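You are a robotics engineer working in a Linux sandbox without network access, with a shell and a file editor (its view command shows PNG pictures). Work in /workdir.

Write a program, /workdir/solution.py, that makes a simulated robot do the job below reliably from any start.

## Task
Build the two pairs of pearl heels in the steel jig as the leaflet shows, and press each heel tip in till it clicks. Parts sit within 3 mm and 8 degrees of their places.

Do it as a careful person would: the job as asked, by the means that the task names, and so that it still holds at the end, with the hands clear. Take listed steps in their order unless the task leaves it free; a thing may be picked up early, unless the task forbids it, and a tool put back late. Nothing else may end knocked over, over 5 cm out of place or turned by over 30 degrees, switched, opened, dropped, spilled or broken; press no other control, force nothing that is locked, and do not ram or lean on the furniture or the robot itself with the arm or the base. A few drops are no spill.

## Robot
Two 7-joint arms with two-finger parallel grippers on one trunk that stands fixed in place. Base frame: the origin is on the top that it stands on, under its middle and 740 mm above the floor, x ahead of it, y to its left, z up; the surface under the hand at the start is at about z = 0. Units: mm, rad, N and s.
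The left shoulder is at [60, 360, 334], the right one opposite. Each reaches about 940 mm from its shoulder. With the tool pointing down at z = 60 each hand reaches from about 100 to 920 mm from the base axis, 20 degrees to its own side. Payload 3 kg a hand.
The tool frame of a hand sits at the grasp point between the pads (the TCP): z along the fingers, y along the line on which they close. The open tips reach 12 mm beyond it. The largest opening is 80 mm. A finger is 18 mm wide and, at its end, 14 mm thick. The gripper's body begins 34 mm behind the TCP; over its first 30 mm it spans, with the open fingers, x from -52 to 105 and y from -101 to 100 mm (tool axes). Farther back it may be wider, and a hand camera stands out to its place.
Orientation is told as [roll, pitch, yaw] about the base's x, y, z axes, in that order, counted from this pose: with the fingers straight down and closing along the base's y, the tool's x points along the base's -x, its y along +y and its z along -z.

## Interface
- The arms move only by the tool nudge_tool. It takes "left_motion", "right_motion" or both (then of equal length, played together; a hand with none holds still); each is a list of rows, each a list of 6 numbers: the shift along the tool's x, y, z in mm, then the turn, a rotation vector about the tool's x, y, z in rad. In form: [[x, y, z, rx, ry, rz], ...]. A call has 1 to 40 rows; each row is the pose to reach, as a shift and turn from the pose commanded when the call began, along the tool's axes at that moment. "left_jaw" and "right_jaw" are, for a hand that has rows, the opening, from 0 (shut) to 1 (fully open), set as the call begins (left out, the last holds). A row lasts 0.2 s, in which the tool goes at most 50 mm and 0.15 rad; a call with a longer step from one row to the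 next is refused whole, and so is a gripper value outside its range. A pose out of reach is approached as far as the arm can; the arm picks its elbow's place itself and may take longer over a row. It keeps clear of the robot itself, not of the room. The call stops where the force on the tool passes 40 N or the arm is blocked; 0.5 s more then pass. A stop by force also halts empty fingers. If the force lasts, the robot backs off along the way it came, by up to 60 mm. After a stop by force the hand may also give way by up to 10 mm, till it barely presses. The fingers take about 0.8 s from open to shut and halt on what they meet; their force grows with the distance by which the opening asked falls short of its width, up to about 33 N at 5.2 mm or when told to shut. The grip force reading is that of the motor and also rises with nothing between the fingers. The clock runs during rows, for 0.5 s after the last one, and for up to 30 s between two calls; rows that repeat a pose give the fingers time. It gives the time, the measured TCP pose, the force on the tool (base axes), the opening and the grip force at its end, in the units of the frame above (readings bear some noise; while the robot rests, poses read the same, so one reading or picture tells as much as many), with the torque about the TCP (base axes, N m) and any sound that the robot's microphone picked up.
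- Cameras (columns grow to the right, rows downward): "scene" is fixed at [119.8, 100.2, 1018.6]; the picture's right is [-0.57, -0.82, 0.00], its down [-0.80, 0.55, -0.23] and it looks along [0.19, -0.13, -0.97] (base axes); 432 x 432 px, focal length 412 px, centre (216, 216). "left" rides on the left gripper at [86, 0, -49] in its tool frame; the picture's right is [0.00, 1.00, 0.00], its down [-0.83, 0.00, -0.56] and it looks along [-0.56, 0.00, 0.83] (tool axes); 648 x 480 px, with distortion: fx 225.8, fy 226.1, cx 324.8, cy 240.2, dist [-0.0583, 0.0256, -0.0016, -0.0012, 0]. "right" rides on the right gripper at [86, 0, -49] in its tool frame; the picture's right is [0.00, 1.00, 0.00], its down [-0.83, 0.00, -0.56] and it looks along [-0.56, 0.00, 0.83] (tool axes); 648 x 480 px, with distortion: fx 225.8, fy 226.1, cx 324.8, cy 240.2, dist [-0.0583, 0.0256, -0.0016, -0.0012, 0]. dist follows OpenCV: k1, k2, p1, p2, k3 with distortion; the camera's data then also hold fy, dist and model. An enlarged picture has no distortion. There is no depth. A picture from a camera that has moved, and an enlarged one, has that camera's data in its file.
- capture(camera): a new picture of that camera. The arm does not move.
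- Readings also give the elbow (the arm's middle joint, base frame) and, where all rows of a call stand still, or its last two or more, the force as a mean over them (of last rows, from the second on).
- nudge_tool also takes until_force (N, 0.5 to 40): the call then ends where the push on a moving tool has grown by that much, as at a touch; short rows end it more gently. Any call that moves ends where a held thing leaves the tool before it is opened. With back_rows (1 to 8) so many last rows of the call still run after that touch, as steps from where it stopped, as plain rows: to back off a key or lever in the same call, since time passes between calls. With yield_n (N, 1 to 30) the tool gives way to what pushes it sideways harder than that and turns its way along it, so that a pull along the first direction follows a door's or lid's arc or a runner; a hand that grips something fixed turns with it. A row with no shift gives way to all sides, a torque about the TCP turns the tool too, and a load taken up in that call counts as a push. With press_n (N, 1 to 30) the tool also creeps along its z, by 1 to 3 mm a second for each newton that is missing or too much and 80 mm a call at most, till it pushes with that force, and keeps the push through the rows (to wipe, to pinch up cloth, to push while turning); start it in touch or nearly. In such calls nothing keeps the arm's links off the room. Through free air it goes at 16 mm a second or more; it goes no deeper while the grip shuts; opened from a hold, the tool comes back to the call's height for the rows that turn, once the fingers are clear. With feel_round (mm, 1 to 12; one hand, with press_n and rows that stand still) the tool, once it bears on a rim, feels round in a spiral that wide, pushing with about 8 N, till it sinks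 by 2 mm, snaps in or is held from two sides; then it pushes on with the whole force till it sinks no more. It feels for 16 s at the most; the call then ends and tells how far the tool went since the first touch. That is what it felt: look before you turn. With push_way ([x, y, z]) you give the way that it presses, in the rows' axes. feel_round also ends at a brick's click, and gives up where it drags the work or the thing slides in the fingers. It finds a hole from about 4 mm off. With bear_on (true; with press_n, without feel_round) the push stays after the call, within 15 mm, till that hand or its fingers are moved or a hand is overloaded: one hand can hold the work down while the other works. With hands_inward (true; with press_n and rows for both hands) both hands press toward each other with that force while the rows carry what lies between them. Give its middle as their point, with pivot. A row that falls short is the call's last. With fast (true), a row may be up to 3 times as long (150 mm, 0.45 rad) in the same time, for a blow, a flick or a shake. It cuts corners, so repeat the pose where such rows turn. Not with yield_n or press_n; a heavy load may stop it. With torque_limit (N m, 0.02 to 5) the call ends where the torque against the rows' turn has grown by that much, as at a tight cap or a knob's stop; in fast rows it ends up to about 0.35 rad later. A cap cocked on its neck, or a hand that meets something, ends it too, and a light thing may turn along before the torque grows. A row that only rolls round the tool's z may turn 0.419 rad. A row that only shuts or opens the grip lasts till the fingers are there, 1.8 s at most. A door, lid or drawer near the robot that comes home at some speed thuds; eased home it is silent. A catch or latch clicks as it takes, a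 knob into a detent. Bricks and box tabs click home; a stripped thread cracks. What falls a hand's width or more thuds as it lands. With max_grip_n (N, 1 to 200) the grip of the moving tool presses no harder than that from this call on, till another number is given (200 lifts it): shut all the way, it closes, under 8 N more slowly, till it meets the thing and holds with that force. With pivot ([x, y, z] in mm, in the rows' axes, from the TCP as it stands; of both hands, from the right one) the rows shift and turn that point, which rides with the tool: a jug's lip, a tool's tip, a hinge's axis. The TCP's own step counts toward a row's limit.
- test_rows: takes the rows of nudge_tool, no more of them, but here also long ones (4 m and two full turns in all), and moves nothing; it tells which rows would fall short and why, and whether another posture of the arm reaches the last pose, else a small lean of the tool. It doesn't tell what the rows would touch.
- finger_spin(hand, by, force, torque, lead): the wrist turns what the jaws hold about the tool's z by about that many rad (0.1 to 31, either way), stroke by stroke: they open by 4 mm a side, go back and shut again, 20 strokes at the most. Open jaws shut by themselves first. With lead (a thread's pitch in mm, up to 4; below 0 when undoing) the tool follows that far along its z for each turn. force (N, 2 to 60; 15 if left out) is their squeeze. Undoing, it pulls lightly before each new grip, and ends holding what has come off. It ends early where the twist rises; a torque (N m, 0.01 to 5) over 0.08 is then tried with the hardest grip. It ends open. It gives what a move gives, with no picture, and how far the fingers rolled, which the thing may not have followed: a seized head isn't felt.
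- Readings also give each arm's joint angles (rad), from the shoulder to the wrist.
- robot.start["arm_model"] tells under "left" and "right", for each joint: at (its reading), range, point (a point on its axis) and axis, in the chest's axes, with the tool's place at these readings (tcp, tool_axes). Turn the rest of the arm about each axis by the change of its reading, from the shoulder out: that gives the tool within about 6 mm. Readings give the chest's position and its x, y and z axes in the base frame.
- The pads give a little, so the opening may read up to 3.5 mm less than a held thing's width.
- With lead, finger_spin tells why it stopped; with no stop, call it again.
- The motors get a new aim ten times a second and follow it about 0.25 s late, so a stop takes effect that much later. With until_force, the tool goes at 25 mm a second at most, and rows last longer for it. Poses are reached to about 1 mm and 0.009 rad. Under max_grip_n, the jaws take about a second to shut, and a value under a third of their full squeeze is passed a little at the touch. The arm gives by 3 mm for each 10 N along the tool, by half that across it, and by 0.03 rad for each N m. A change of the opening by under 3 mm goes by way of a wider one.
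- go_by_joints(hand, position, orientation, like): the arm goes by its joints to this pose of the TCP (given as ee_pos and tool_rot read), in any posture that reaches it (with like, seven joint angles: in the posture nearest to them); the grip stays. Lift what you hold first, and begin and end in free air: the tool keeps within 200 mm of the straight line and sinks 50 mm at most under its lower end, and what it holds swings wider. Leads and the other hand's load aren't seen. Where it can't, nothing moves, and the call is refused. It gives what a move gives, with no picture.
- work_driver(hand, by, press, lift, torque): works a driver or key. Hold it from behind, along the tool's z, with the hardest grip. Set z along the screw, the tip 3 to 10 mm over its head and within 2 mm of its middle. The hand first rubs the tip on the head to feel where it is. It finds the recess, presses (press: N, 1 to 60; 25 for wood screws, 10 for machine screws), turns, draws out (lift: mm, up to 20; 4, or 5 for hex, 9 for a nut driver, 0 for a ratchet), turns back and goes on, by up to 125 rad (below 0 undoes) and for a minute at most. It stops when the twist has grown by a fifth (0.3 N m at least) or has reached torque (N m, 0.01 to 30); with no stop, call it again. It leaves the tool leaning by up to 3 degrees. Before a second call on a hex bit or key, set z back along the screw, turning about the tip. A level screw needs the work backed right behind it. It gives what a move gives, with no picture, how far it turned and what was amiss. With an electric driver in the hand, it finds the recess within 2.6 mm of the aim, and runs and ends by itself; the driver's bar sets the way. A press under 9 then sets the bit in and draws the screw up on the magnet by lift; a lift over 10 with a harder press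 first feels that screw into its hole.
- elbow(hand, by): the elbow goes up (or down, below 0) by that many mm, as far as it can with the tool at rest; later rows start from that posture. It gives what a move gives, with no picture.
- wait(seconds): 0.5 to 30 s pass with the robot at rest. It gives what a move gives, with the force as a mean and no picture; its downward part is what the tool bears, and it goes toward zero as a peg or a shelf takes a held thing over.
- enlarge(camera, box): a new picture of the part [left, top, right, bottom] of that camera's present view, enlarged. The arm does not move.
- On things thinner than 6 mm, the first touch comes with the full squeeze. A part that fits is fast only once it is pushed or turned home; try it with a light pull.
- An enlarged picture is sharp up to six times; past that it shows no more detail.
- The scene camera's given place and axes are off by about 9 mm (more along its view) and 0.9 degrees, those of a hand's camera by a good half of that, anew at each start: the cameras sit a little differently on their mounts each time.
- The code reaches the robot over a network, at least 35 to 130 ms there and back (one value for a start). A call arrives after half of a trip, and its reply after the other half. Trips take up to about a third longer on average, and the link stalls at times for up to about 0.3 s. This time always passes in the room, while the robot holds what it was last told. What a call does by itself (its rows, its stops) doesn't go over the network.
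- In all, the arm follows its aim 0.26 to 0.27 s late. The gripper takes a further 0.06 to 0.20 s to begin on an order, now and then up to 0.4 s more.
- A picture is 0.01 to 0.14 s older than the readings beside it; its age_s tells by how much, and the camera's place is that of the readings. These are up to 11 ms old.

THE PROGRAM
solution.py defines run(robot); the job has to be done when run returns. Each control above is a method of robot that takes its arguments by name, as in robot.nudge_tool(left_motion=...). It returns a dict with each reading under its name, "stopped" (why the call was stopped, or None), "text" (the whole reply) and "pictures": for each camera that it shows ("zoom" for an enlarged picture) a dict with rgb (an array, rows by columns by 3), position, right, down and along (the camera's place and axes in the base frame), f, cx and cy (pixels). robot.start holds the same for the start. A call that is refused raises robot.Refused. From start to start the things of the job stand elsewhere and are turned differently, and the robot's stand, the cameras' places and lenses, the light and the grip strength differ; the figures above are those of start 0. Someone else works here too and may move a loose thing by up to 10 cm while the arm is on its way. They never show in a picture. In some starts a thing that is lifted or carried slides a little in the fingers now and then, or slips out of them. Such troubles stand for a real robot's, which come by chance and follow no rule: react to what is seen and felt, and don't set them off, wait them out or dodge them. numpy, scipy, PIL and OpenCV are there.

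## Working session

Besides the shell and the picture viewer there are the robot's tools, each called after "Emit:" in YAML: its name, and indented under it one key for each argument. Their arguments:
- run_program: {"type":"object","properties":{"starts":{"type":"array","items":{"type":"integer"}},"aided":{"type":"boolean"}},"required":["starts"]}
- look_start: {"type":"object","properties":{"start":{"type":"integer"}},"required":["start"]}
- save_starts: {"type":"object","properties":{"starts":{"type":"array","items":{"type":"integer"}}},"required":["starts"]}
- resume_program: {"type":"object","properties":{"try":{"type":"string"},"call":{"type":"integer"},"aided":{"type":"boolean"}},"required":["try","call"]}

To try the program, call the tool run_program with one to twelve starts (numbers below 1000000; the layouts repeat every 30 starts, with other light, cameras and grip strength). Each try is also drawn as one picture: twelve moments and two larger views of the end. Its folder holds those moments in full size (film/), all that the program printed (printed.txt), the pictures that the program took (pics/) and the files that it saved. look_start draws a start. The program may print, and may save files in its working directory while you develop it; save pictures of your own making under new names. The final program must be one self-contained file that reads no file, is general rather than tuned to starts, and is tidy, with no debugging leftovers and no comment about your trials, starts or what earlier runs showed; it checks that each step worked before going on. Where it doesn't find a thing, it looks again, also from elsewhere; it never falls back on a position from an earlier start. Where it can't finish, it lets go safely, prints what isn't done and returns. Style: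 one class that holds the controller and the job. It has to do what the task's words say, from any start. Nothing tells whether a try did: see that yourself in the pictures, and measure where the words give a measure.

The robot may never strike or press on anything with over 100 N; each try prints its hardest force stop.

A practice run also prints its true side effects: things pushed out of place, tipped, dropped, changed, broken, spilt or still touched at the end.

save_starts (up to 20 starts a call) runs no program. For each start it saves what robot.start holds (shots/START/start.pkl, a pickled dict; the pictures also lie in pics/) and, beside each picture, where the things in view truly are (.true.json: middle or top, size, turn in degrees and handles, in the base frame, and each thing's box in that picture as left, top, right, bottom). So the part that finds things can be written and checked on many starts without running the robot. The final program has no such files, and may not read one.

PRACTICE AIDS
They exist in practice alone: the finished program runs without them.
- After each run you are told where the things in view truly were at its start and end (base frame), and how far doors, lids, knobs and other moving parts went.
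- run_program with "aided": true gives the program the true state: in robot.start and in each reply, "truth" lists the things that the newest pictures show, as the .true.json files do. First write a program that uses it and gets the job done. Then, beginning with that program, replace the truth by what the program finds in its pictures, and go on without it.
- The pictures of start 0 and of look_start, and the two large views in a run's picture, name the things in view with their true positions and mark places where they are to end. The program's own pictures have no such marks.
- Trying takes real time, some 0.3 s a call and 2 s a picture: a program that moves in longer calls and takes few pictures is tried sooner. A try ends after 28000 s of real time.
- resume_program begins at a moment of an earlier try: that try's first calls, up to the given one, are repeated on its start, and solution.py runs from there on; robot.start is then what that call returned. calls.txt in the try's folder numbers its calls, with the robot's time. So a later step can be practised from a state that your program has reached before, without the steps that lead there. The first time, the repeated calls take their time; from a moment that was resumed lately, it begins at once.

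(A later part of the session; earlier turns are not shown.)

Emit:
run_program:
  starts: [31,34,35,37,42,45,46,33]
  aided: true

```text
start 31: the program ran to its end; ended at 59 s after 53 calls; force stops 0; side effects: none; picture: runs/009_start31/film.png
truly, at the start (base frame, mm): keeper plate middle [466.0, 104.0, 25.0], turned -90.0 degrees; pink heel block middle [475.0, 447.0, 39.0], turned -81.0 degrees; gold crystal ring middle [177.0, -33.0, 11.0], turned 22.0 degrees; white pearl middle [294.0, 442.0, 22.0], turned -101.0 degrees; pink heel block middle [456.0, -268.0, 39.0], turned -82.0 degrees; gold crystal ring middle [200.0, 148.0, 13.0], turned -88.0 degrees; white pearl middle [240.0, -61.0, 22.0], turned -109.0 degrees; silver heel block middle [446.0, -103.0, 39.0], turned -51.0 degrees; silver crystal ring middle [470.0, 321.0, 13.0], turned -72.0 degrees; grey pearl middle [409.0, -210.0, 22.0], turned 75.0 degrees; silver heel block middle [340.0, 505.0, 39.0], turned -97.0 degrees; silver crystal ring middle [197.0, -233.0, 13.0], turned -127.0 degrees; grey pearl middle [334.0, 315.0, 22.0], turned -16.0 degrees; heel tip middle [277.0, 300.0, 21.0], turned 85.0 degrees; heel tip middle [230.0, 239.0, 21.0], turned 72.0 degrees; heel tip middle [146.0, -157.0, 12.0], turned -15.0 degrees
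truly, at the end (base frame, mm): keeper plate middle [466.0, 104.0, 25.0], turned -90.0 degrees; pink heel block middle [475.0, 447.0, 39.0], turned -81.0 degrees; gold crystal ring middle [177.0, -33.0, 11.0], turned 22.0 degrees; white pearl middle [294.0, 442.0, 22.0], turned -101.0 degrees; pink heel block middle [456.0, -268.0, 39.0], turned -82.0 degrees; gold crystal ring middle [200.0, 148.0, 13.0], turned -88.0 degrees; white pearl middle [240.0, -61.0, 22.0], turned -109.0 degrees; silver heel block middle [446.0, -103.0, 39.0], turned -51.0 degrees; silver crystal ring middle [470.0, 321.0, 13.0], turned -72.0 degrees; grey pearl middle [409.0, -210.0, 22.0], turned 75.0 degrees; silver heel block middle [340.0, 505.0, 39.0], turned -97.0 degrees; silver crystal ring middle [197.0, -233.0, 13.0], turned -127.0 degrees; grey pearl middle [334.0, 315.0, 22.0], turned -16.0 degrees; heel tip middle [277.0, 300.0, 21.0], turned 85.0 degrees; heel tip middle [230.0, 239.0, 21.0], turned 72.0 degrees; heel tip middle [146.0, -157.0, 12.0], turned -15.0 degrees
20

start 34: the program ran to its end; ended at 63 s after 57 calls; force stops 0; side effects: none; picture: runs/009_start34/film.png
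truly, at the start (base frame, mm): keeper plate middle [466.0, 104.0, 25.0], turned -90.0 degrees; pink heel block middle [189.0, 345.0, 39.0], turned -115.0 degrees; gold crystal ring middle [261.0, -145.0, 13.0], turned -113.0 degrees; white pearl middle [484.0, 365.0, 22.0], turned 120.0 degrees; pink heel block middle [146.0, -113.0, 30.0], turned -7.0 degrees; gold crystal ring middle [174.0, 264.0, 10.0], turned -104.0 degrees; white pearl middle [319.0, -66.0, 22.0], turned -102.0 degrees; silver heel block middle [434.0, -110.0, 39.0], turned 67.0 degrees; silver crystal ring middle [135.0, 444.0, 4.0], turned -146.0 degrees; grey pearl middle [491.0, -195.0, 22.0], turned -159.0 degrees; silver heel block middle [364.0, 485.0, 39.0], turned 149.0 degrees; silver crystal ring middle [257.0, -215.0, 13.0], turned 0.0 degrees; grey pearl middle [292.0, 462.0, 22.0], turned -139.0 degrees; heel tip middle [208.0, 225.0, 21.0], turned 61.0 degrees; heel tip middle [238.0, 442.0, 21.0], turned -131.0 degrees; heel tip middle [151.0, 102.0, 12.0], turned -160.0 degrees
truly, at the end (base frame, mm): keeper plate middle [466.0, 104.0, 25.0], turned -90.0 degrees; pink heel block middle [189.0, 345.0, 39.0], turned -115.0 degrees; gold crystal ring middle [261.0, -145.0, 13.0], turned -113.0 degrees; white pearl middle [484.0, 365.0, 22.0], turned 120.0 degrees; pink heel block middle [146.0, -113.0, 30.0], turned -7.0 degrees; gold crystal ring middle [174.0, 264.0, 10.0], turned -104.0 degrees; white pearl middle [319.0, -66.0, 22.0], turned -102.0 degrees; silver heel block middle [434.0, -110.0, 39.0], turned 67.0 degrees; silver crystal ring middle [135.0, 444.0, 4.0], turned -146.0 degrees; grey pearl middle [491.0, -195.0, 22.0], turned -159.0 degrees; silver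 heel block middle [364.0, 485.0, 39.0], turned 149.0 degrees; silver crystal ring middle [257.0, -215.0, 13.0], turned 0.0 degrees; grey pearl middle [292.0, 462.0, 22.0], turned -139.0 degrees; heel tip middle [208.0, 225.0, 21.0], turned 61.0 degrees; heel tip middle [238.0, 442.0, 21.0], turned -131.0 degrees; heel tip middle [151.0, 102.0, 12.0], turned -160.0 degrees
24

start 35: the program ran to its end; ended at 68 s after 58 calls; force stops 0; side effects: none; picture: runs/009_start35/film.png
truly, at the start (base frame, mm): keeper plate middle [466.0, 4.0, 25.0], turned -90.0 degrees; pink heel block middle [442.0, 270.0, 39.0], turned -135.0 degrees; gold crystal ring middle [465.0, -317.0, 13.0], turned -159.0 degrees; white pearl middle [156.0, -29.0, 13.0], turned 118.0 degrees; pink heel block middle [254.0, -359.0, 39.0], turned 59.0 degrees; gold crystal ring middle [512.0, 248.0, 13.0], turned 48.0 degrees; white pearl middle [100.0, 38.0, 15.0], turned -58.0 degrees; silver heel block middle [161.0, -210.0, 35.0], turned 24.0 degrees; silver crystal ring middle [186.0, 217.0, 13.0], turned -87.0 degrees; grey pearl middle [461.0, -229.0, 22.0], turned 150.0 degrees; silver heel block middle [192.0, 263.0, 39.0], turned -12.0 degrees; silver crystal ring middle [335.0, -236.0, 13.0], turned -143.0 degrees; grey pearl middle [220.0, 366.0, 22.0], turned 159.0 degrees; heel tip middle [192.0, -118.0, 21.0], turned -68.0 degrees; heel tip middle [170.0, 156.0, 12.0], turned 60.0 degrees; heel tip middle [246.0, -141.0, 21.0], turned 0.0 degrees
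truly, at the end (base frame, mm): keeper plate middle [466.0, 4.0, 25.0], turned -90.0 degrees; pink heel block middle [442.0, 270.0, 39.0], turned -135.0 degrees; gold crystal ring middle [465.0, -317.0, 13.0], turned -159.0 degrees; white pearl middle [156.0, -29.0, 13.0], turned 118.0 degrees; pink heel block middle [254.0, -359.0, 39.0], turned 59.0 degrees; gold crystal ring middle [512.0, 248.0, 13.0], turned 48.0 degrees; white pearl middle [100.0, 38.0, 15.0], turned -58.0 degrees; silver heel block middle [161.0, -210.0, 35.0], turned 24.0 degrees; silver crystal ring middle [186.0, 217.0, 13.0], turned -87.0 degrees; grey pearl middle [461.0, -229.0, 22.0], turned 150.0 degrees; silver heel block middle [192.0, 263.0, 39.0], turned -12.0 degrees; silver crystal ring middle [335.0, -236.0, 13.0], turned -143.0 degrees; grey pearl middle [220.0, 366.0, 22.0], turned 159.0 degrees; heel tip middle [192.0, -118.0, 21.0], turned -68.0 degrees; heel tip middle [170.0, 156.0, 12.0], turned 60.0 degrees; heel tip middle [246.0, -141.0, 21.0], turned 0.0 degrees
25

start 37: the program ran to its end; ended at 69 s after 53 calls; force stops 0; side effects: none; picture: runs/009_start37/film.png
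truly, at the start (base frame, mm): keeper plate middle [466.0, 4.0, 25.0], turned -90.0 degrees; pink heel block middle [246.0, 320.0, 39.0], turned -123.0 degrees; gold crystal ring middle [499.0, -250.0, 13.0], turned -35.0 degrees; white pearl middle [394.0, 209.0, 22.0], turned -178.0 degrees; pink heel block middle [284.0, -310.0, 39.0], turned 102.0 degrees; gold crystal ring middle [174.0, 246.0, 10.0], turned 173.0 degrees; white pearl middle [189.0, -193.0, 22.0], turned 58.0 degrees; silver heel block middle [428.0, -207.0, 39.0], turned -55.0 degrees; silver crystal ring middle [474.0, 238.0, 13.0], turned 78.0 degrees; grey pearl middle [182.0, -289.0, 22.0], turned -18.0 degrees; silver heel block middle [318.0, 336.0, 39.0], turned 150.0 degrees; silver crystal ring middle [414.0, -99.0, 13.0], turned 87.0 degrees; grey pearl middle [305.0, 221.0, 22.0], turned 124.0 degrees; heel tip middle [207.0, 377.0, 21.0], turned -103.0 degrees; heel tip middle [186.0, 197.0, 21.0], turned -113.0 degrees; heel tip middle [143.0, -244.0, 12.0], turned 79.0 degrees
truly, at the end (base frame, mm): keeper plate middle [466.0, 4.0, 25.0], turned -90.0 degrees; pink heel block middle [246.0, 320.0, 39.0], turned -123.0 degrees; gold crystal ring middle [499.0, -250.0, 13.0], turned -35.0 degrees; white pearl middle [394.0, 209.0, 22.0], turned -178.0 degrees; pink heel block middle [284.0, -310.0, 39.0], turned 102.0 degrees; gold crystal ring middle [174.0, 246.0, 10.0], turned 173.0 degrees; white pearl middle [189.0, -193.0, 22.0], turned 58.0 degrees; silver heel block middle [428.0, -207.0, 39.0], turned -55.0 degrees; silver crystal ring middle [474.0, 238.0, 13.0], turned 78.0 degrees; grey pearl middle [182.0, -289.0, 22.0], turned -18.0 degrees; silver heel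 block middle [318.0, 336.0, 39.0], turned 150.0 degrees; silver crystal ring middle [414.0, -99.0, 13.0], turned 87.0 degrees; grey pearl middle [305.0, 221.0, 22.0], turned 124.0 degrees; heel tip middle [207.0, 377.0, 21.0], turned -103.0 degrees; heel tip middle [186.0, 197.0, 21.0], turned -113.0 degrees; heel tip middle [143.0, -244.0, 12.0], turned 79.0 degrees
19

start 42: the program ran to its end; ended at 63 s after 60 calls; force stops 0; side effects: none; picture: runs/009_start42/film.png
truly, at the start (base frame, mm): keeper plate middle [466.0, -96.0, 25.0], turned -90.0 degrees; pink heel block middle [389.0, 322.0, 39.0], turned 50.0 degrees; gold crystal ring middle [192.0, -309.0, 13.0], turned 58.0 degrees; white pearl middle [133.0, 72.0, 13.0], turned -134.0 degrees; pink heel block middle [286.0, -475.0, 39.0], turned 155.0 degrees; gold crystal ring middle [351.0, 143.0, 13.0], turned -117.0 degrees; white pearl middle [153.0, -167.0, 13.0], turned -168.0 degrees; silver heel block middle [158.0, -242.0, 34.0], turned 107.0 degrees; silver crystal ring middle [186.0, -12.0, 13.0], turned 116.0 degrees; grey pearl middle [448.0, -457.0, 22.0], turned -49.0 degrees; silver heel block middle [317.0, 225.0, 39.0], turned -137.0 degrees; silver crystal ring middle [253.0, -261.0, 13.0], turned -88.0 degrees; heel tip middle [270.0, -60.0, 18.0], turned 91.0 degrees; heel tip middle [234.0, 96.0, 21.0], turned -145.0 degrees; heel tip middle [346.0, -306.0, 21.0], turned 160.0 degrees; heel tip middle [467.0, -349.0, 21.0], turned -20.0 degrees
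truly, at the end (base frame, mm): keeper plate middle [466.0, -96.0, 25.0], turned -90.0 degrees; pink heel block middle [389.0, 322.0, 39.0], turned 50.0 degrees; gold crystal ring middle [192.0, -309.0, 13.0], turned 58.0 degrees; pink heel block middle [286.0, -475.0, 39.0], turned 155.0 degrees; gold crystal ring middle [351.0, 143.0, 13.0], turned -117.0 degrees; white pearl middle [153.0, -167.0, 13.0], turned -168.0 degrees; silver heel block middle [158.0, -242.0, 34.0], turned 107.0 degrees; silver crystal ring middle [186.0, -12.0, 13.0], turned 116.0 degrees; grey pearl middle [448.0, -457.0, 22.0], turned -49.0 degrees; silver heel block middle [317.0, 225.0, 39.0], turned -137.0 degrees; silver crystal ring middle [253.0, -261.0, 13.0], turned -88.0 degrees; heel tip middle [270.0, -60.0, 18.0], turned 91.0 degrees; heel tip middle [234.0, 96.0, 21.0], turned -145.0 degrees; heel tip middle [346.0, -306.0, 21.0], turned 160.0 degrees; heel tip middle [467.0, -349.0, 21.0], turned -20.0 degrees; heel leaflet middle [625.0, -111.0, 133.0], turned -89.0 degrees
27

start 45: the program ran to its end; ended at 68 s after 60 calls; force stops 0; side effects: none; picture: runs/009_start45/film.png
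truly, at the start (base frame, mm): keeper plate middle [466.0, 4.0, 25.0], turned -90.0 degrees; pink heel block middle [481.0, 289.0, 39.0], turned 120.0 degrees; gold crystal ring middle [46.0, -216.0, 4.0], turned 23.0 degrees; white pearl middle [267.0, 380.0, 22.0], turned 30.0 degrees; pink heel block middle [314.0, -364.0, 39.0], turned -141.0 degrees; gold crystal ring middle [130.0, 163.0, 4.0], turned -38.0 degrees; white pearl middle [107.0, 43.0, 15.0], turned 46.0 degrees; silver heel block middle [490.0, -249.0, 39.0], turned 175.0 degrees; silver crystal ring middle [187.0, 321.0, 13.0], turned 6.0 degrees; grey pearl middle [207.0, -284.0, 22.0], turned -166.0 degrees; silver heel block middle [435.0, 420.0, 39.0], turned -130.0 degrees; silver crystal ring middle [438.0, -377.0, 13.0], turned -25.0 degrees; grey pearl middle [234.0, 172.0, 22.0], turned 93.0 degrees; heel tip middle [220.0, -172.0, 21.0], turned 60.0 degrees; heel tip middle [177.0, -266.0, 12.0], turned -61.0 degrees; heel tip middle [160.0, -127.0, 12.0], turned -95.0 degrees
truly, at the end (base frame, mm): keeper plate middle [466.0, 4.0, 25.0], turned -90.0 degrees; pink heel block middle [481.0, 289.0, 39.0], turned 120.0 degrees; gold crystal ring middle [46.0, -216.0, 4.0], turned 23.0 degrees; white pearl middle [267.0, 380.0, 22.0], turned 30.0 degrees; pink heel block middle [314.0, -364.0, 39.0], turned -141.0 degrees; gold crystal ring middle [130.0, 163.0, 4.0], turned -38.0 degrees; white pearl middle [107.0, 43.0, 15.0], turned 46.0 degrees; silver heel block middle [490.0, -249.0, 39.0], turned 175.0 degrees; silver crystal ring middle [187.0, 321.0, 13.0], turned 6.0 degrees; grey pearl middle [207.0, -284.0, 22.0], turned -166.0 degrees; silver heel block middle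 [435.0, 420.0, 39.0], turned -130.0 degrees; silver crystal ring middle [438.0, -377.0, 13.0], turned -25.0 degrees; grey pearl middle [234.0, 172.0, 22.0], turned 93.0 degrees; heel tip middle [220.0, -172.0, 21.0], turned 60.0 degrees; heel tip middle [177.0, -266.0, 12.0], turned -61.0 degrees; heel tip middle [160.0, -127.0, 12.0], turned -95.0 degrees
24

start 46: the program ran to its end; ended at 61 s after 67 calls; force stops 0; side effects: none; picture: runs/009_start46/film.png
truly, at the start (base frame, mm): keeper plate middle [466.0, -196.0, 25.0], turned -90.0 degrees; pink heel block middle [361.0, 122.0, 39.0], turned 111.0 degrees; gold crystal ring middle [182.0, -322.0, 13.0], turned 176.0 degrees; white pearl middle [460.0, 104.0, 22.0], turned 23.0 degrees; pink heel block middle [168.0, -490.0, 36.0], turned 171.0 degrees; gold crystal ring middle [250.0, 180.0, 13.0], turned 104.0 degrees; white pearl middle [431.0, -385.0, 22.0], turned 152.0 degrees; silver heel block middle [241.0, -507.0, 39.0], turned -19.0 degrees; silver crystal ring middle [405.0, -303.0, 13.0], turned 173.0 degrees; grey pearl middle [329.0, -510.0, 22.0], turned -138.0 degrees; silver heel block middle [409.0, 208.0, 39.0], turned -111.0 degrees; silver crystal ring middle [193.0, -434.0, 13.0], turned 116.0 degrees; heel tip middle [232.0, -37.0, 21.0], turned -109.0 degrees; heel tip middle [240.0, 78.0, 21.0], turned -13.0 degrees; heel tip middle [276.0, 0.0, 21.0], turned -67.0 degrees; heel leaflet middle [625.0, -207.0, 133.0], turned -91.0 degrees
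truly, at the end (base frame, mm): keeper plate middle [466.0, -196.0, 25.0], turned -90.0 degrees; pink heel block middle [361.0, 122.0, 39.0], turned 111.0 degrees; gold crystal ring middle [182.0, -322.0, 13.0], turned 176.0 degrees; white pearl middle [460.0, 104.0, 22.0], turned 23.0 degrees; pink heel block middle [168.0, -490.0, 36.0], turned 171.0 degrees; gold crystal ring middle [250.0, 180.0, 13.0], turned 104.0 degrees; white pearl middle [431.0, -385.0, 22.0], turned 152.0 degrees; silver heel block middle [241.0, -507.0, 39.0], turned -19.0 degrees; silver crystal ring middle [405.0, -303.0, 13.0], turned 173.0 degrees; grey pearl middle [329.0, -510.0, 22.0], turned -138.0 degrees; silver heel block middle [409.0, 208.0, 39.0], turned -111.0 degrees; silver crystal ring middle [193.0, -434.0, 13.0], turned 116.0 degrees; heel tip middle [276.0, 0.0, 21.0], turned -67.0 degrees; heel leaflet middle [625.0, -207.0, 133.0], turned -91.0 degrees; heel jig middle [346.0, -196.0, 28.0], turned -90.0 degrees; heel kit board middle [351.0, -196.0, 11.0], turned -90.0 degrees
34

start 33: the program ran to its end; ended at 67 s after 60 calls; force stops 0; side effects: none; picture: runs/009_start33/film.png
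truly, at the start (base frame, mm): keeper plate middle [466.0, -296.0, 25.0], turned -90.0 degrees; pink heel block middle [290.0, 91.0, 39.0], turned 128.0 degrees; gold crystal ring middle [246.0, -660.0, 13.0], turned 47.0 degrees; white pearl middle [421.0, 17.0, 22.0], turned 104.0 degrees; pink heel block middle [287.0, -483.0, 39.0], turned -52.0 degrees; gold crystal ring middle [193.0, 5.0, 13.0], turned 159.0 degrees; white pearl middle [367.0, -486.0, 22.0], turned 109.0 degrees; silver crystal ring middle [376.0, -78.0, 13.0], turned -56.0 degrees; grey pearl middle [363.0, -686.0, 22.0], turned -176.0 degrees; silver heel block middle [408.0, 117.0, 39.0], turned -135.0 degrees; silver crystal ring middle [184.0, -323.0, 13.0], turned 165.0 degrees; grey pearl middle [36.0, -146.0, 13.0], turned 118.0 degrees; heel tip middle [358.0, -24.0, 21.0], turned 85.0 degrees; heel tip middle [455.0, -111.0, 21.0], turned -126.0 degrees; heel tip middle [446.0, -481.0, 21.0], turned -111.0 degrees; heel tip middle [193.0, -514.0, 21.0], turned 106.0 degrees
truly, at the end (base frame, mm): keeper plate middle [466.0, -296.0, 25.0], turned -90.0 degrees; pink heel block middle [290.0, 91.0, 39.0], turned 128.0 degrees; gold crystal ring middle [246.0, -660.0, 13.0], turned 47.0 degrees; white pearl middle [421.0, 17.0, 22.0], turned 104.0 degrees; pink heel block middle [287.0, -483.0, 39.0], turned -52.0 degrees; gold crystal ring middle [193.0, 5.0, 13.0], turned 159.0 degrees; white pearl middle [367.0, -486.0, 22.0], turned 109.0 degrees; silver crystal ring middle [376.0, -78.0, 13.0], turned -56.0 degrees; grey pearl middle [363.0, -686.0, 22.0], turned -176.0 degrees; silver heel block middle [408.0, 117.0, 39.0], turned -135.0 degrees; silver crystal ring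 middle [184.0, -323.0, 13.0], turned 165.0 degrees; grey pearl middle [36.0, -146.0, 13.0], turned 118.0 degrees; heel tip middle [358.0, -24.0, 21.0], turned 85.0 degrees; heel tip middle [455.0, -111.0, 21.0], turned -126.0 degrees; heel tip middle [446.0, -481.0, 21.0], turned -111.0 degrees; heel tip middle [193.0, -514.0, 21.0], turned 106.0 degrees
26
```

```bash
cd /workdir && ls . src w runs && wc -l src/* && cat src/00_head.py src/10_geom.py src/20_contour.py
```

```text
.:
ba.py
base.py
dev.py
dv.py
fs.py
gv.py
kin.py
mk.sh
mont.py
pics
prof.py
py
runs
shots
shp.py
solution.py
src
st.py
start0
tile.py
tr.py
v
w

runs:
002_start1
003_start0
004_start0
005_start0
006_start0
007_start0
007_start11
008_start1
008_start12
008_start15
008_start16
008_start3
008_start4
008_start5
008_start7
009_start31
009_start33
009_start34
009_start35
009_start37
009_start42
009_start45
009_start46

src:
00_head.py
10_geom.py
20_contour.py
25_models.py
30_detect.py
40_arm.py
50_core.py

w:
a.py
e1.py
med.py
spy.py
   68 src/00_head.py
   67 src/10_geom.py
  217 src/20_contour.py
  150 src/25_models.py
  123 src/30_detect.py
  243 src/40_arm.py
  217 src/50_core.py
 1085 total
"""Build two pairs of pearl heels in the steel jig, in the order of the leaflet.

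Lengths are in mm. A pose is a 4 x 4 matrix in the base frame. Things are found by fitting their
contours to enlarged pictures of the hand cameras, which are first calibrated on the jig.
"""
import heapq
from functools import partial
from types import SimpleNamespace as Record

import cv2
import numpy as np
from scipy import sparse
from scipy.spatial.transform import Rotation

HANDS = ('left', 'right')
UP = np.array([0.0, 0.0, 1.0])
TOOL_DOWN = np.diag([-1.0, 1.0, -1.0])
WRIST, WIDE_OPEN = 207.0, 80.0
PARKED = np.array([0.0, -1.1, 0.0, 2.3, 0.0, 1.95, 0.0])
JOINT_WEIGHTS = np.array([1.0, 1.0, 0.8, 0.8, 0.5, 0.5, 0.35])
RAY_STEPS = np.array([0.8, 1.6, 3, 5, 7.5, 10, 14, 19, 25, 32, 40])
# Where along the jig the camera aims, the hand's yaw from the arm's heading, and the side that it looks from.
CALIBRATION_VIEWS = ((0, 0.0, (-0.6, 0, 1)), (90, 1.5, (0, 0.2, 1)), (-90, 1.0, (-0.2, 0, 1)),
                     (90, -0.5, (0.1, 0, 1)), (-90, -1.4, (0, 0.2, 1)), (0, -2.3, (-0.3, -0.2, 1)))

# The kit. The jig's frame lies on the table, under the middle of the row of pockets; y runs along the row.
MAT_TOP, POCKET_FLOOR, POCKET_RIM, POST_SHOULDER, POST_TOP = 9.0, 19.8, 22.2, 34.0, 46.0
MAT_HALF = np.array([170.0, 420.0])
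POCKET_YS, POST_Y = (87.0, 29.0, -29.0, -87.0), 132.0
POCKET_RADIUS, POCKET_FLAT = 22.5, 18.3
KEEPER_HALF = np.array([26.0, 146.0, 4.0])
SHOULDER, TUBE_TOP = 26.0, 60.0

# Turned parts, with z along the axis. outer, bore: (z, radius). flat: how far from the axis the -x side is cut.
# rims: (radius, z, fillet, rise of the two faces' normals, shows as a crease, polarity).
# flanks: (radius, z, rise of the normal, length). grip: the stretch of the axis that the pads take hold of.
# floor: the fingers stay above this z.
SHAPES = {
    'block': Record(
        flat=17.4, ball=0, width=8.0, grip=(37.0, 55.0), floor=29.0, bottom=0.0, top=60.0, middle=20.0,
        outer=[(0, 21.4), (8, 21.1), (12, 18), (16, 15.2), (20, 13.3), (25.9, 11.7), (26, 4), (60, 3.8)],
        bore=[(50, -1), (57, 1.6), (60, 2.5)],
        rims=[(21.5, 0.2, 0.2, -90, 0, 0, 0), (17.9, 6.6, 3.8, 0, 40, 0, 0), (12.0, 25.9, 0, 15, 90, 1, 0),
              (3.45, 60.1, 0, 35, 90, 1, 0), (2.5, 60.1, 0, 90, 150, 1, -1), (3.97, 59.2, 0, 0, 35, 0, 0)],
        flanks=[(21.7, z, 0, 2) for z in (2, 4, 6)] + [(3.97, z, 0, 2.5) for z in np.arange(28, 59, 2.5)]),
    'ring': Record(
        flat=99, ball=0, width=25.0, grip=(-3.7, 3.7), floor=-3.0, bottom=-3.75, top=3.75, middle=0.0,
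        outer=[(-3.7, 10), (-2.8, 12.5), (2.8, 12.5), (3.7, 10)],
        bore=[(-3.7, 5.2), (-2.9, 4.4), (2.9, 4.4), (3.7, 5.2)],
        rims=[(12.05, 2.8, 0.5, -30, 80, 0, 0), (12.05, -2.8, 0.5, -80, 30, 0, 0),
              (12.55, 3.0, 0, -90, 0, 1, 0), (12.55, -3.0, 0, 0, 90, 1, 0),
              (5.17, 3.7, 0, 90, 135, 1, 0), (4.38, 2.9, 0, 135, 180, 1, 0),
              (5.17, -3.7, 0, -90, -135, 1, 0), (4.38, -2.9, 0, -135, -180, 1, 0)],
        flanks=[]),
    'pearl': Record(
        flat=99, ball=14.98, width=30.0, grip=(-5.0, 5.0), floor=-12.0, bottom=-13.0, top=13.0, middle=0.0,
        outer=[(z, np.sqrt(15 ** 2 - z ** 2) - 0.1) for z in np.linspace(-13, 13, 15)],
        bore=[(-13, 5.2), (-12.2, 4.4), (12.2, 4.4), (13, 5.2)],
        rims=[(5.17, 13.0, 0, 90, 135, 1, 0), (4.38, 12.2, 0, 135, 180, 1, -1), (7.2, 13.0, 0, 60, 90, 0, 0),
              (5.17, -13.0, 0, -90, -135, 1, 0), (4.38, -12.2, 0, -135, -180, 1, -1), (7.2, -13.0, 0, -90, -60, 0, 0)],
        flanks=[]),
    'tip': Record(
        flat=99, ball=0, width=18.0, grip=(-5.5, 5.5), floor=-9.5, bottom=-17.4, top=6.0, middle=0.0,
        outer=[(-17.4, 1.6), (-5.5, 1.6), (-5.4, 8.7), (6, 8.7)], bore=[(0, -1)],
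        rims=[(7.65, 4.7, 1.3, 0, 90, 0, 0), (8.95, -1.3, 0, -1, 1, 1, -1), (8.65, -5.2, 0.3, -90, 0, 1, 0),
              (0.6, -16.4, 1.0, -90, 0, 0, 0)],
        flanks=[(8.95, z, 0, 2) for z in (-4, 0, 2, 4)] + [(1.6, z, 0, 1.5) for z in np.arange(-15.5, -6, 1.5)]),
}


# ---------------------------------------------------------------- geometry

def unit(v):
    v = np.asarray(v, float)
    return v / np.maximum(np.linalg.norm(v, axis=-1, keepdims=True), 1e-12)


def dot(a, b):
    return np.einsum('...i,...i->...', a, b)


def turn(vector):
    """Rotation matrices of rotation vectors."""
    return Rotation.from_rotvec(np.array(vector, float)).as_matrix()


def turn_vector(matrix):
    return Rotation.from_matrix(np.array(matrix, float)).as_rotvec()


def angle_between(a, b):
    return np.arccos(np.clip(dot(unit(a), unit(b)), -1, 1))


def swing(a, b):
    """The shortest rotation that takes direction a to direction b."""
    axis = np.cross(a, b)
    if np.linalg.norm(axis) < 1e-9:
        axis = np.cross(a, [0.6, 0.48, 0.64])
    return turn(unit(axis) * angle_between(a, b))


def frame(position=(0, 0, 0), rotation=None):
    """A pose as a 4 x 4 matrix; stacks of positions or rotations give stacks of poses."""
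    position = np.asarray(position, float)
    rotation = np.eye(3) if rotation is None else np.asarray(rotation, float)
    pose = np.zeros(np.broadcast_shapes(position.shape[:-1], rotation.shape[:-2]) + (4, 4))
    pose[..., :3, :3], pose[..., :3, 3], pose[..., 3, 3] = rotation, position, 1
    return pose


def inverse(pose):
    return np.linalg.inv(pose)


def carry(pose, points):
    """Points (..., n, 3) given in a pose's own frame, in the outer frame."""
    return points @ np.swapaxes(pose[..., :3, :3], -1, -2) + pose[..., None, :3, 3]


def shifted(pose, shift):
    moved = pose.copy()
    moved[..., :3, 3] += shift
    return moved


def tool_axes(roll=0.0, pitch=0.0, yaw=0.0):
    return Rotation.from_euler('xyz', [roll, pitch, yaw]).as_matrix() @ TOOL_DOWN


def sphere_directions(count):
    k = np.arange(count) + 0.5
    z = 1 - 2 * k / count
    azimuth = k * np.pi * (3 - np.sqrt(5))
    return np.c_[np.sqrt(1 - z * z) * np.cos(azimuth), np.sqrt(1 - z * z) * np.sin(azimuth), z]


# ---------------------------------------------------------------- contour models
# A model maps eye positions (h, 3), given in the thing's frame, to its contour: points (h, n, 3),
# unit directions across the contour, a mask of those in sight, and for each point its polarity
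# (+1 brighter along that direction, -1 darker, 0 either) and the length of contour it stands for.

def edge_points(eye, points, outward, low, high, fillet, crease):
    """Contour along a level edge between two faces whose normals rise by `low` and `high` degrees."""
    sight = unit(eye[:, None] - points)
    n0, n1 = (outward * np.cos(a)[..., None] + UP * np.sin(a)[..., None] for a in np.radians([low, high]))
    f0, f1 = dot(n0, sight), dot(n1, sight)
    outline = (f0 > 0) != (f1 > 0)
    across = unit(np.cross(np.cross(UP, outward), sight))
    sense = np.where(outline, dot(across, n0 + n1), dot(across, n1 - n0))
    across = across * np.sign(sense)[..., None]
    points = points + fillet[..., None] * np.where(outline[..., None], across, unit(n0 + n1))
    return points, across, outline | (crease & (f0 > 0))


def rim_contour(shape, eye):
    rims = np.array(shape.rims, float)
    counts = np.clip((rims[:, 0] + rims[:, 2]) * 3, 16, 54).astype(int)
    r, z, fillet, low, high, crease, polarity = np.repeat(rims, counts, 0).T
    azimuth = np.concatenate([(np.arange(n) + 0.5) * 2 * np.pi / n for n in counts])
    outward = np.c_[np.cos(azimuth), np.sin(azimuth), 0 * azimuth]
    points = outward * r[:, None] + UP * z[:, None]
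    length = 2 * np.pi * (r + fillet) / np.repeat(counts, counts)
    cut = points[:, 0] < fillet - shape.flat
    points[cut, 0], outward[cut] = fillet[cut] - shape.flat, (-1, 0, 0)
    return edge_points(eye, points, outward, low, high, fillet, crease > 0) + (polarity, length)


def flank_contour(shape, eye):
    """Where the line of sight grazes the smooth sides of a turned part."""
    r, z, rise, length = np.repeat(np.array(shape.flanks, float), 2, 0).T
    rise, side = np.radians(rise), np.resize([1, -1], len(r))
    reach = np.maximum(np.hypot(eye[:, :1], eye[:, 1:2]), 1e-6)
    cosine = (r - np.tan(rise) * (eye[:, 2:] - z)) / reach
    azimuth = np.arctan2(eye[:, 1:2], eye[:, :1]) + side * np.arccos(np.clip(cosine, -1, 1))
    outward = np.stack([np.cos(azimuth), np.sin(azimuth), 0 * azimuth], -1)
    points = outward * r[:, None] + UP * z[:, None]
    across = outward * np.cos(rise)[:, None] + UP * np.sin(rise)[:, None]
    seen = (abs(cosine) < 1) & ((r < 0.7 * shape.flat) | (outward[..., 0] > -0.6))
    return points, across, seen, 0 * r, length


def ball_contour(shape, eye, count=48):
    sight = unit(eye)[:, None]
    first = unit(np.cross(sight, [0.6, 0.48, 0.64]))
    around = (np.arange(count) * 2 * np.pi / count)[:, None]
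    sine = (shape.ball / np.linalg.norm(eye, axis=1))[:, None, None]
    across = (first * np.cos(around) + np.cross(sight, first) * np.sin(around)) * np.sqrt(1 - sine ** 2) + sight * sine
    points = across * shape.ball
    seen = abs(points[..., 2]) < shape.outer[-1][0] - 0.3
    return points, across, seen, np.zeros(count), np.full(count, 2 * np.pi * shape.ball / count)


def join_contours(pieces):
    return tuple(np.concatenate([piece[k] for piece in pieces], 1 if k < 3 else 0) for k in range(5))


def within(shape, points):
    """Which points lie in the material of a turned part."""
    r, z = np.hypot(points[..., 0], points[..., 1]), points[..., 2]
    return ((r < np.interp(z, *np.transpose(shape.outer), left=0, right=0) - 0.15)
            & (r > np.interp(z, *np.transpose(shape.bore)) + 0.15) & (points[..., 0] > 0.2 - shape.flat))


def part_contour(shape, eye):
    pieces = [rim_contour(shape, eye)]
    if shape.flanks:
        pieces.append(flank_contour(shape, eye))
    if shape.ball:
        pieces.append(ball_contour(shape, eye))
    points, across, seen, polarity, length = join_contours(pieces)
    start = points[seen]
    rays = start[:, None] + unit(eye[np.nonzero(seen)[0]] - start)[:, None] * RAY_STEPS[:, None]
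    seen[seen] = ~within(shape, rays).any(1)
    return points, across, seen, polarity, length


# ---------------------------------------------------------------- fitting models to pictures

def camera_pose(picture):
    axes = np.c_[picture['right'], picture['down'], picture['along']]
    return frame(picture['position'], Rotation.from_matrix(axes).as_matrix())


def make_view(picture, pose, tool=None, opening=WIDE_OPEN):
    return Record(rgb=np.asarray(picture['rgb']), f=picture['f'], centre=np.array([picture['cx'], picture['cy']]) - 0.5,
                  pose=pose, tool=tool, screens=hand_screens(opening), blurs={})


def project(view, points):
    local = (points - view.pose[:3, 3]) @ view.pose[:3, :3]
    return view.centre + view.f * local[..., :2] / np.maximum(local[..., 2:], 1e-3)


def sight_lines(view, pixels):
    pixels = (np.asarray(pixels, float) - view.centre) / view.f
    return unit(np.concatenate([pixels, np.ones_like(pixels[..., :1])], -1) @ view.pose[:3, :3].T)


def on_level(view, pixels, height):
    """Where the lines of sight through these pixels meet the level plane at that height."""
    lines = sight_lines(view, pixels)
    return view.pose[:3, 3] + lines * (height - view.pose[2, 3]) / np.minimum(lines[..., 2:], -1e-3)


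def in_picture(view, pixels, margin=3):
    rows, columns = view.rgb.shape[:2]
    return ((pixels > margin) & (pixels < (columns - 1 - margin, rows - 1 - margin))).all(-1)


def sample(image, pixels):
    """Interpolated values of an image at pixels of any shape (..., 2)."""
    flat = pixels.reshape(-1, 2).astype(np.float32)
    padded = np.zeros((len(flat) // 1024 + 1, 1024, 2), np.float32)
    padded.reshape(-1, 2)[:len(flat)] = flat
    values = cv2.remap(image, padded, None, cv2.INTER_LINEAR, borderMode=cv2.BORDER_REPLICATE)
    return values.reshape((-1,) + image.shape[2:])[:len(flat)].reshape(pixels.shape[:-1] + image.shape[2:])


def smoothed(view, sigma):
    """The picture blurred by about sigma pixels, on a scale on which shade hides no contrast."""
    level = int(np.clip(round(2 * np.log2(max(sigma, 0.1))), 0, 8))
    if level not in view.blurs:
        tone = 50 * np.log(view.rgb.astype(np.float32) + 45)
        view.blurs[level] = cv2.GaussianBlur(tone, (0, 0), 2 ** (level / 2))
    return view.blurs[level], 2 ** (level / 2)


def unhidden(view, points):
    """Which points are in the picture and not behind the fingers or the hand."""
    pixels = project(view, points)
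    clear = in_picture(view, pixels) & ((points - view.pose[:3, 3]) @ view.pose[:3, 2] > 10)
    if view.tool is not None:
        to_tool = inverse(view.tool)
        eye = carry(to_tool, view.pose[None, :3, 3])[0]
        span = carry(to_tool, points) - eye
        span[abs(span) < 1e-9] = 1e-9
        for low, high in view.screens:
            a, b = (low - eye) / span, (high - eye) / span
            enter, leave = np.minimum(a, b).max(-1), np.maximum(a, b).min(-1)
            clear &= (enter > leave) | (enter > 1) | (leave < 0)
    return clear


def find_edges(view, points, across, polarity, reach):
    """For each contour point: how far (mm) the likeliest edge within reach lies, and how clear it is (0 to 1)."""
    pixels = project(view, points)
    stride = project(view, points + 0.1 * across) * 10 - pixels * 10
    scale = np.median(np.linalg.norm(stride, axis=1))
    step = max(reach / 5, 0.6 / scale)
    image, sigma = smoothed(view, 0.8 * step * scale)
    offsets = np.arange(-7, 8) * step
    profile = sample(image, pixels[:, None] + stride[:, None] * offsets[:, None])
    slope = (profile[:, 2:] - profile[:, :-2]) * max(1, sigma / (step * scale))
    bright = slope.mean(2)
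    power = np.sqrt(bright ** 2 + 2 * ((slope - bright[..., None]) ** 2).sum(2))
    power = np.where(polarity[:, None] * bright < 0, 0.15 * power, power)
    before, here, after = power[:, :-2], power[:, 1:-1], power[:, 2:]
    merit = ((here >= before) & (here >= after)) * here / (here + 12) * np.exp(-0.5 * (np.arange(-5, 6) / 3.5) ** 2)
    row, best = np.arange(len(points)), merit.argmax(1)
    before, here, after = before[row, best], here[row, best], after[row, best]
    offset = (best - 5 + np.clip(0.5 * (before - after) / np.minimum(before - 2 * here + after, -1e-6), -.5, .5)) * step
    along = unit(stride[:, ::-1] * (1, -1)) * sigma * 1.5
    ends = sample(image, (pixels + stride * offset[:, None])[:, None] + np.stack([along, -along], 1))
    here = np.maximum(here - 0.7 * abs((ends[:, 0] - ends[:, 1]).mean(1)), 0)
    return offset, (merit[row, best] > 0) * here ** 2 / (here ** 2 + 2.5 ** 2)


def measure(view, model, poses, reach):
    """Compare a model at several poses with one picture. One row for each contour point in sight."""
    eye = np.einsum('hji,hj->hi', poses[:, :3, :3], view.pose[:3, 3] - poses[:, :3, 3])
    points, across, seen, polarity, length = model(eye)
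    points, across = carry(poses, points), across @ np.swapaxes(poses[:, :3, :3], 1, 2)
    seen[seen] = unhidden(view, points[seen])
    owner, index = np.nonzero(seen)
    points, across = points[seen], across[seen]
    offset, clarity = find_edges(view, points, across, polarity[index], reach) if len(owner) else np.zeros((2, 0))
    return Record(owner=owner, index=index, points=points, across=across, offset=offset, clarity=clarity,
                  length=length[index])


def fit(views, model, poses, reaches, prior=None):
    """Draw each pose onto the edges of the pictures, searching `reaches` mm in turn.

    prior(poses) gives further equations: rows (h, k, 6) on shift and turn, and their right sides (h, k).
    Returns the poses, the length of contour that each explains, and the share that this is of all in sight.
    """
    poses = np.array(poses, float).reshape(-1, 4, 4)
    count = len(poses)
    for reach in reaches:
        found = [measure(view, model, poses, reach) for view in views]
        owner, points, across, offset, clarity, length = (
            np.concatenate([getattr(f, name) for f in found])
            for name in ('owner', 'points', 'across', 'offset', 'clarity', 'length'))
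        rows = np.c_[across, np.cross(points - poses[owner, :3, 3], across)]
        gather = sparse.csr_matrix((np.ones(len(owner)), (owner, np.arange(len(owner)))), (count, len(owner)))
        base = np.tile(np.diag([0.05] * 3 + [8.0] * 3) / reach ** 2, (count, 1, 1))
        pull = np.zeros((count, 6))
        if prior:
            extra, wanted = prior(poses)
            base += np.swapaxes(extra, 1, 2) @ extra
            pull += np.einsum('hki,hk->hi', extra, wanted)
        squares = (rows[:, :, None] * rows[:, None]).reshape(-1, 36)
        miss = offset
        for spread in (0.6 * reach, 0.35 * reach, 0.25 * reach):
            weight = clarity / (1 + (miss / spread) ** 2) ** 2 / (0.08 + 0.4 * reach) ** 2
            normal = base + (gather @ (squares * weight[:, None])).reshape(-1, 6, 6)
            step = np.linalg.solve(normal, (pull + gather @ (rows * (weight * offset)[:, None]))[..., None])[..., 0]
            miss = offset - dot(rows, step[owner])
        poses = frame(poses[:, :3, 3] + step[:, :3], turn(step[:, 3:]) @ poses[:, :3, :3])
    explained = gather @ (length * clarity * np.exp(-0.5 * (miss / (0.06 + 0.25 * reach)) ** 2))
    return poses, explained, explained / np.maximum(gather @ length, 1e-6)
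```

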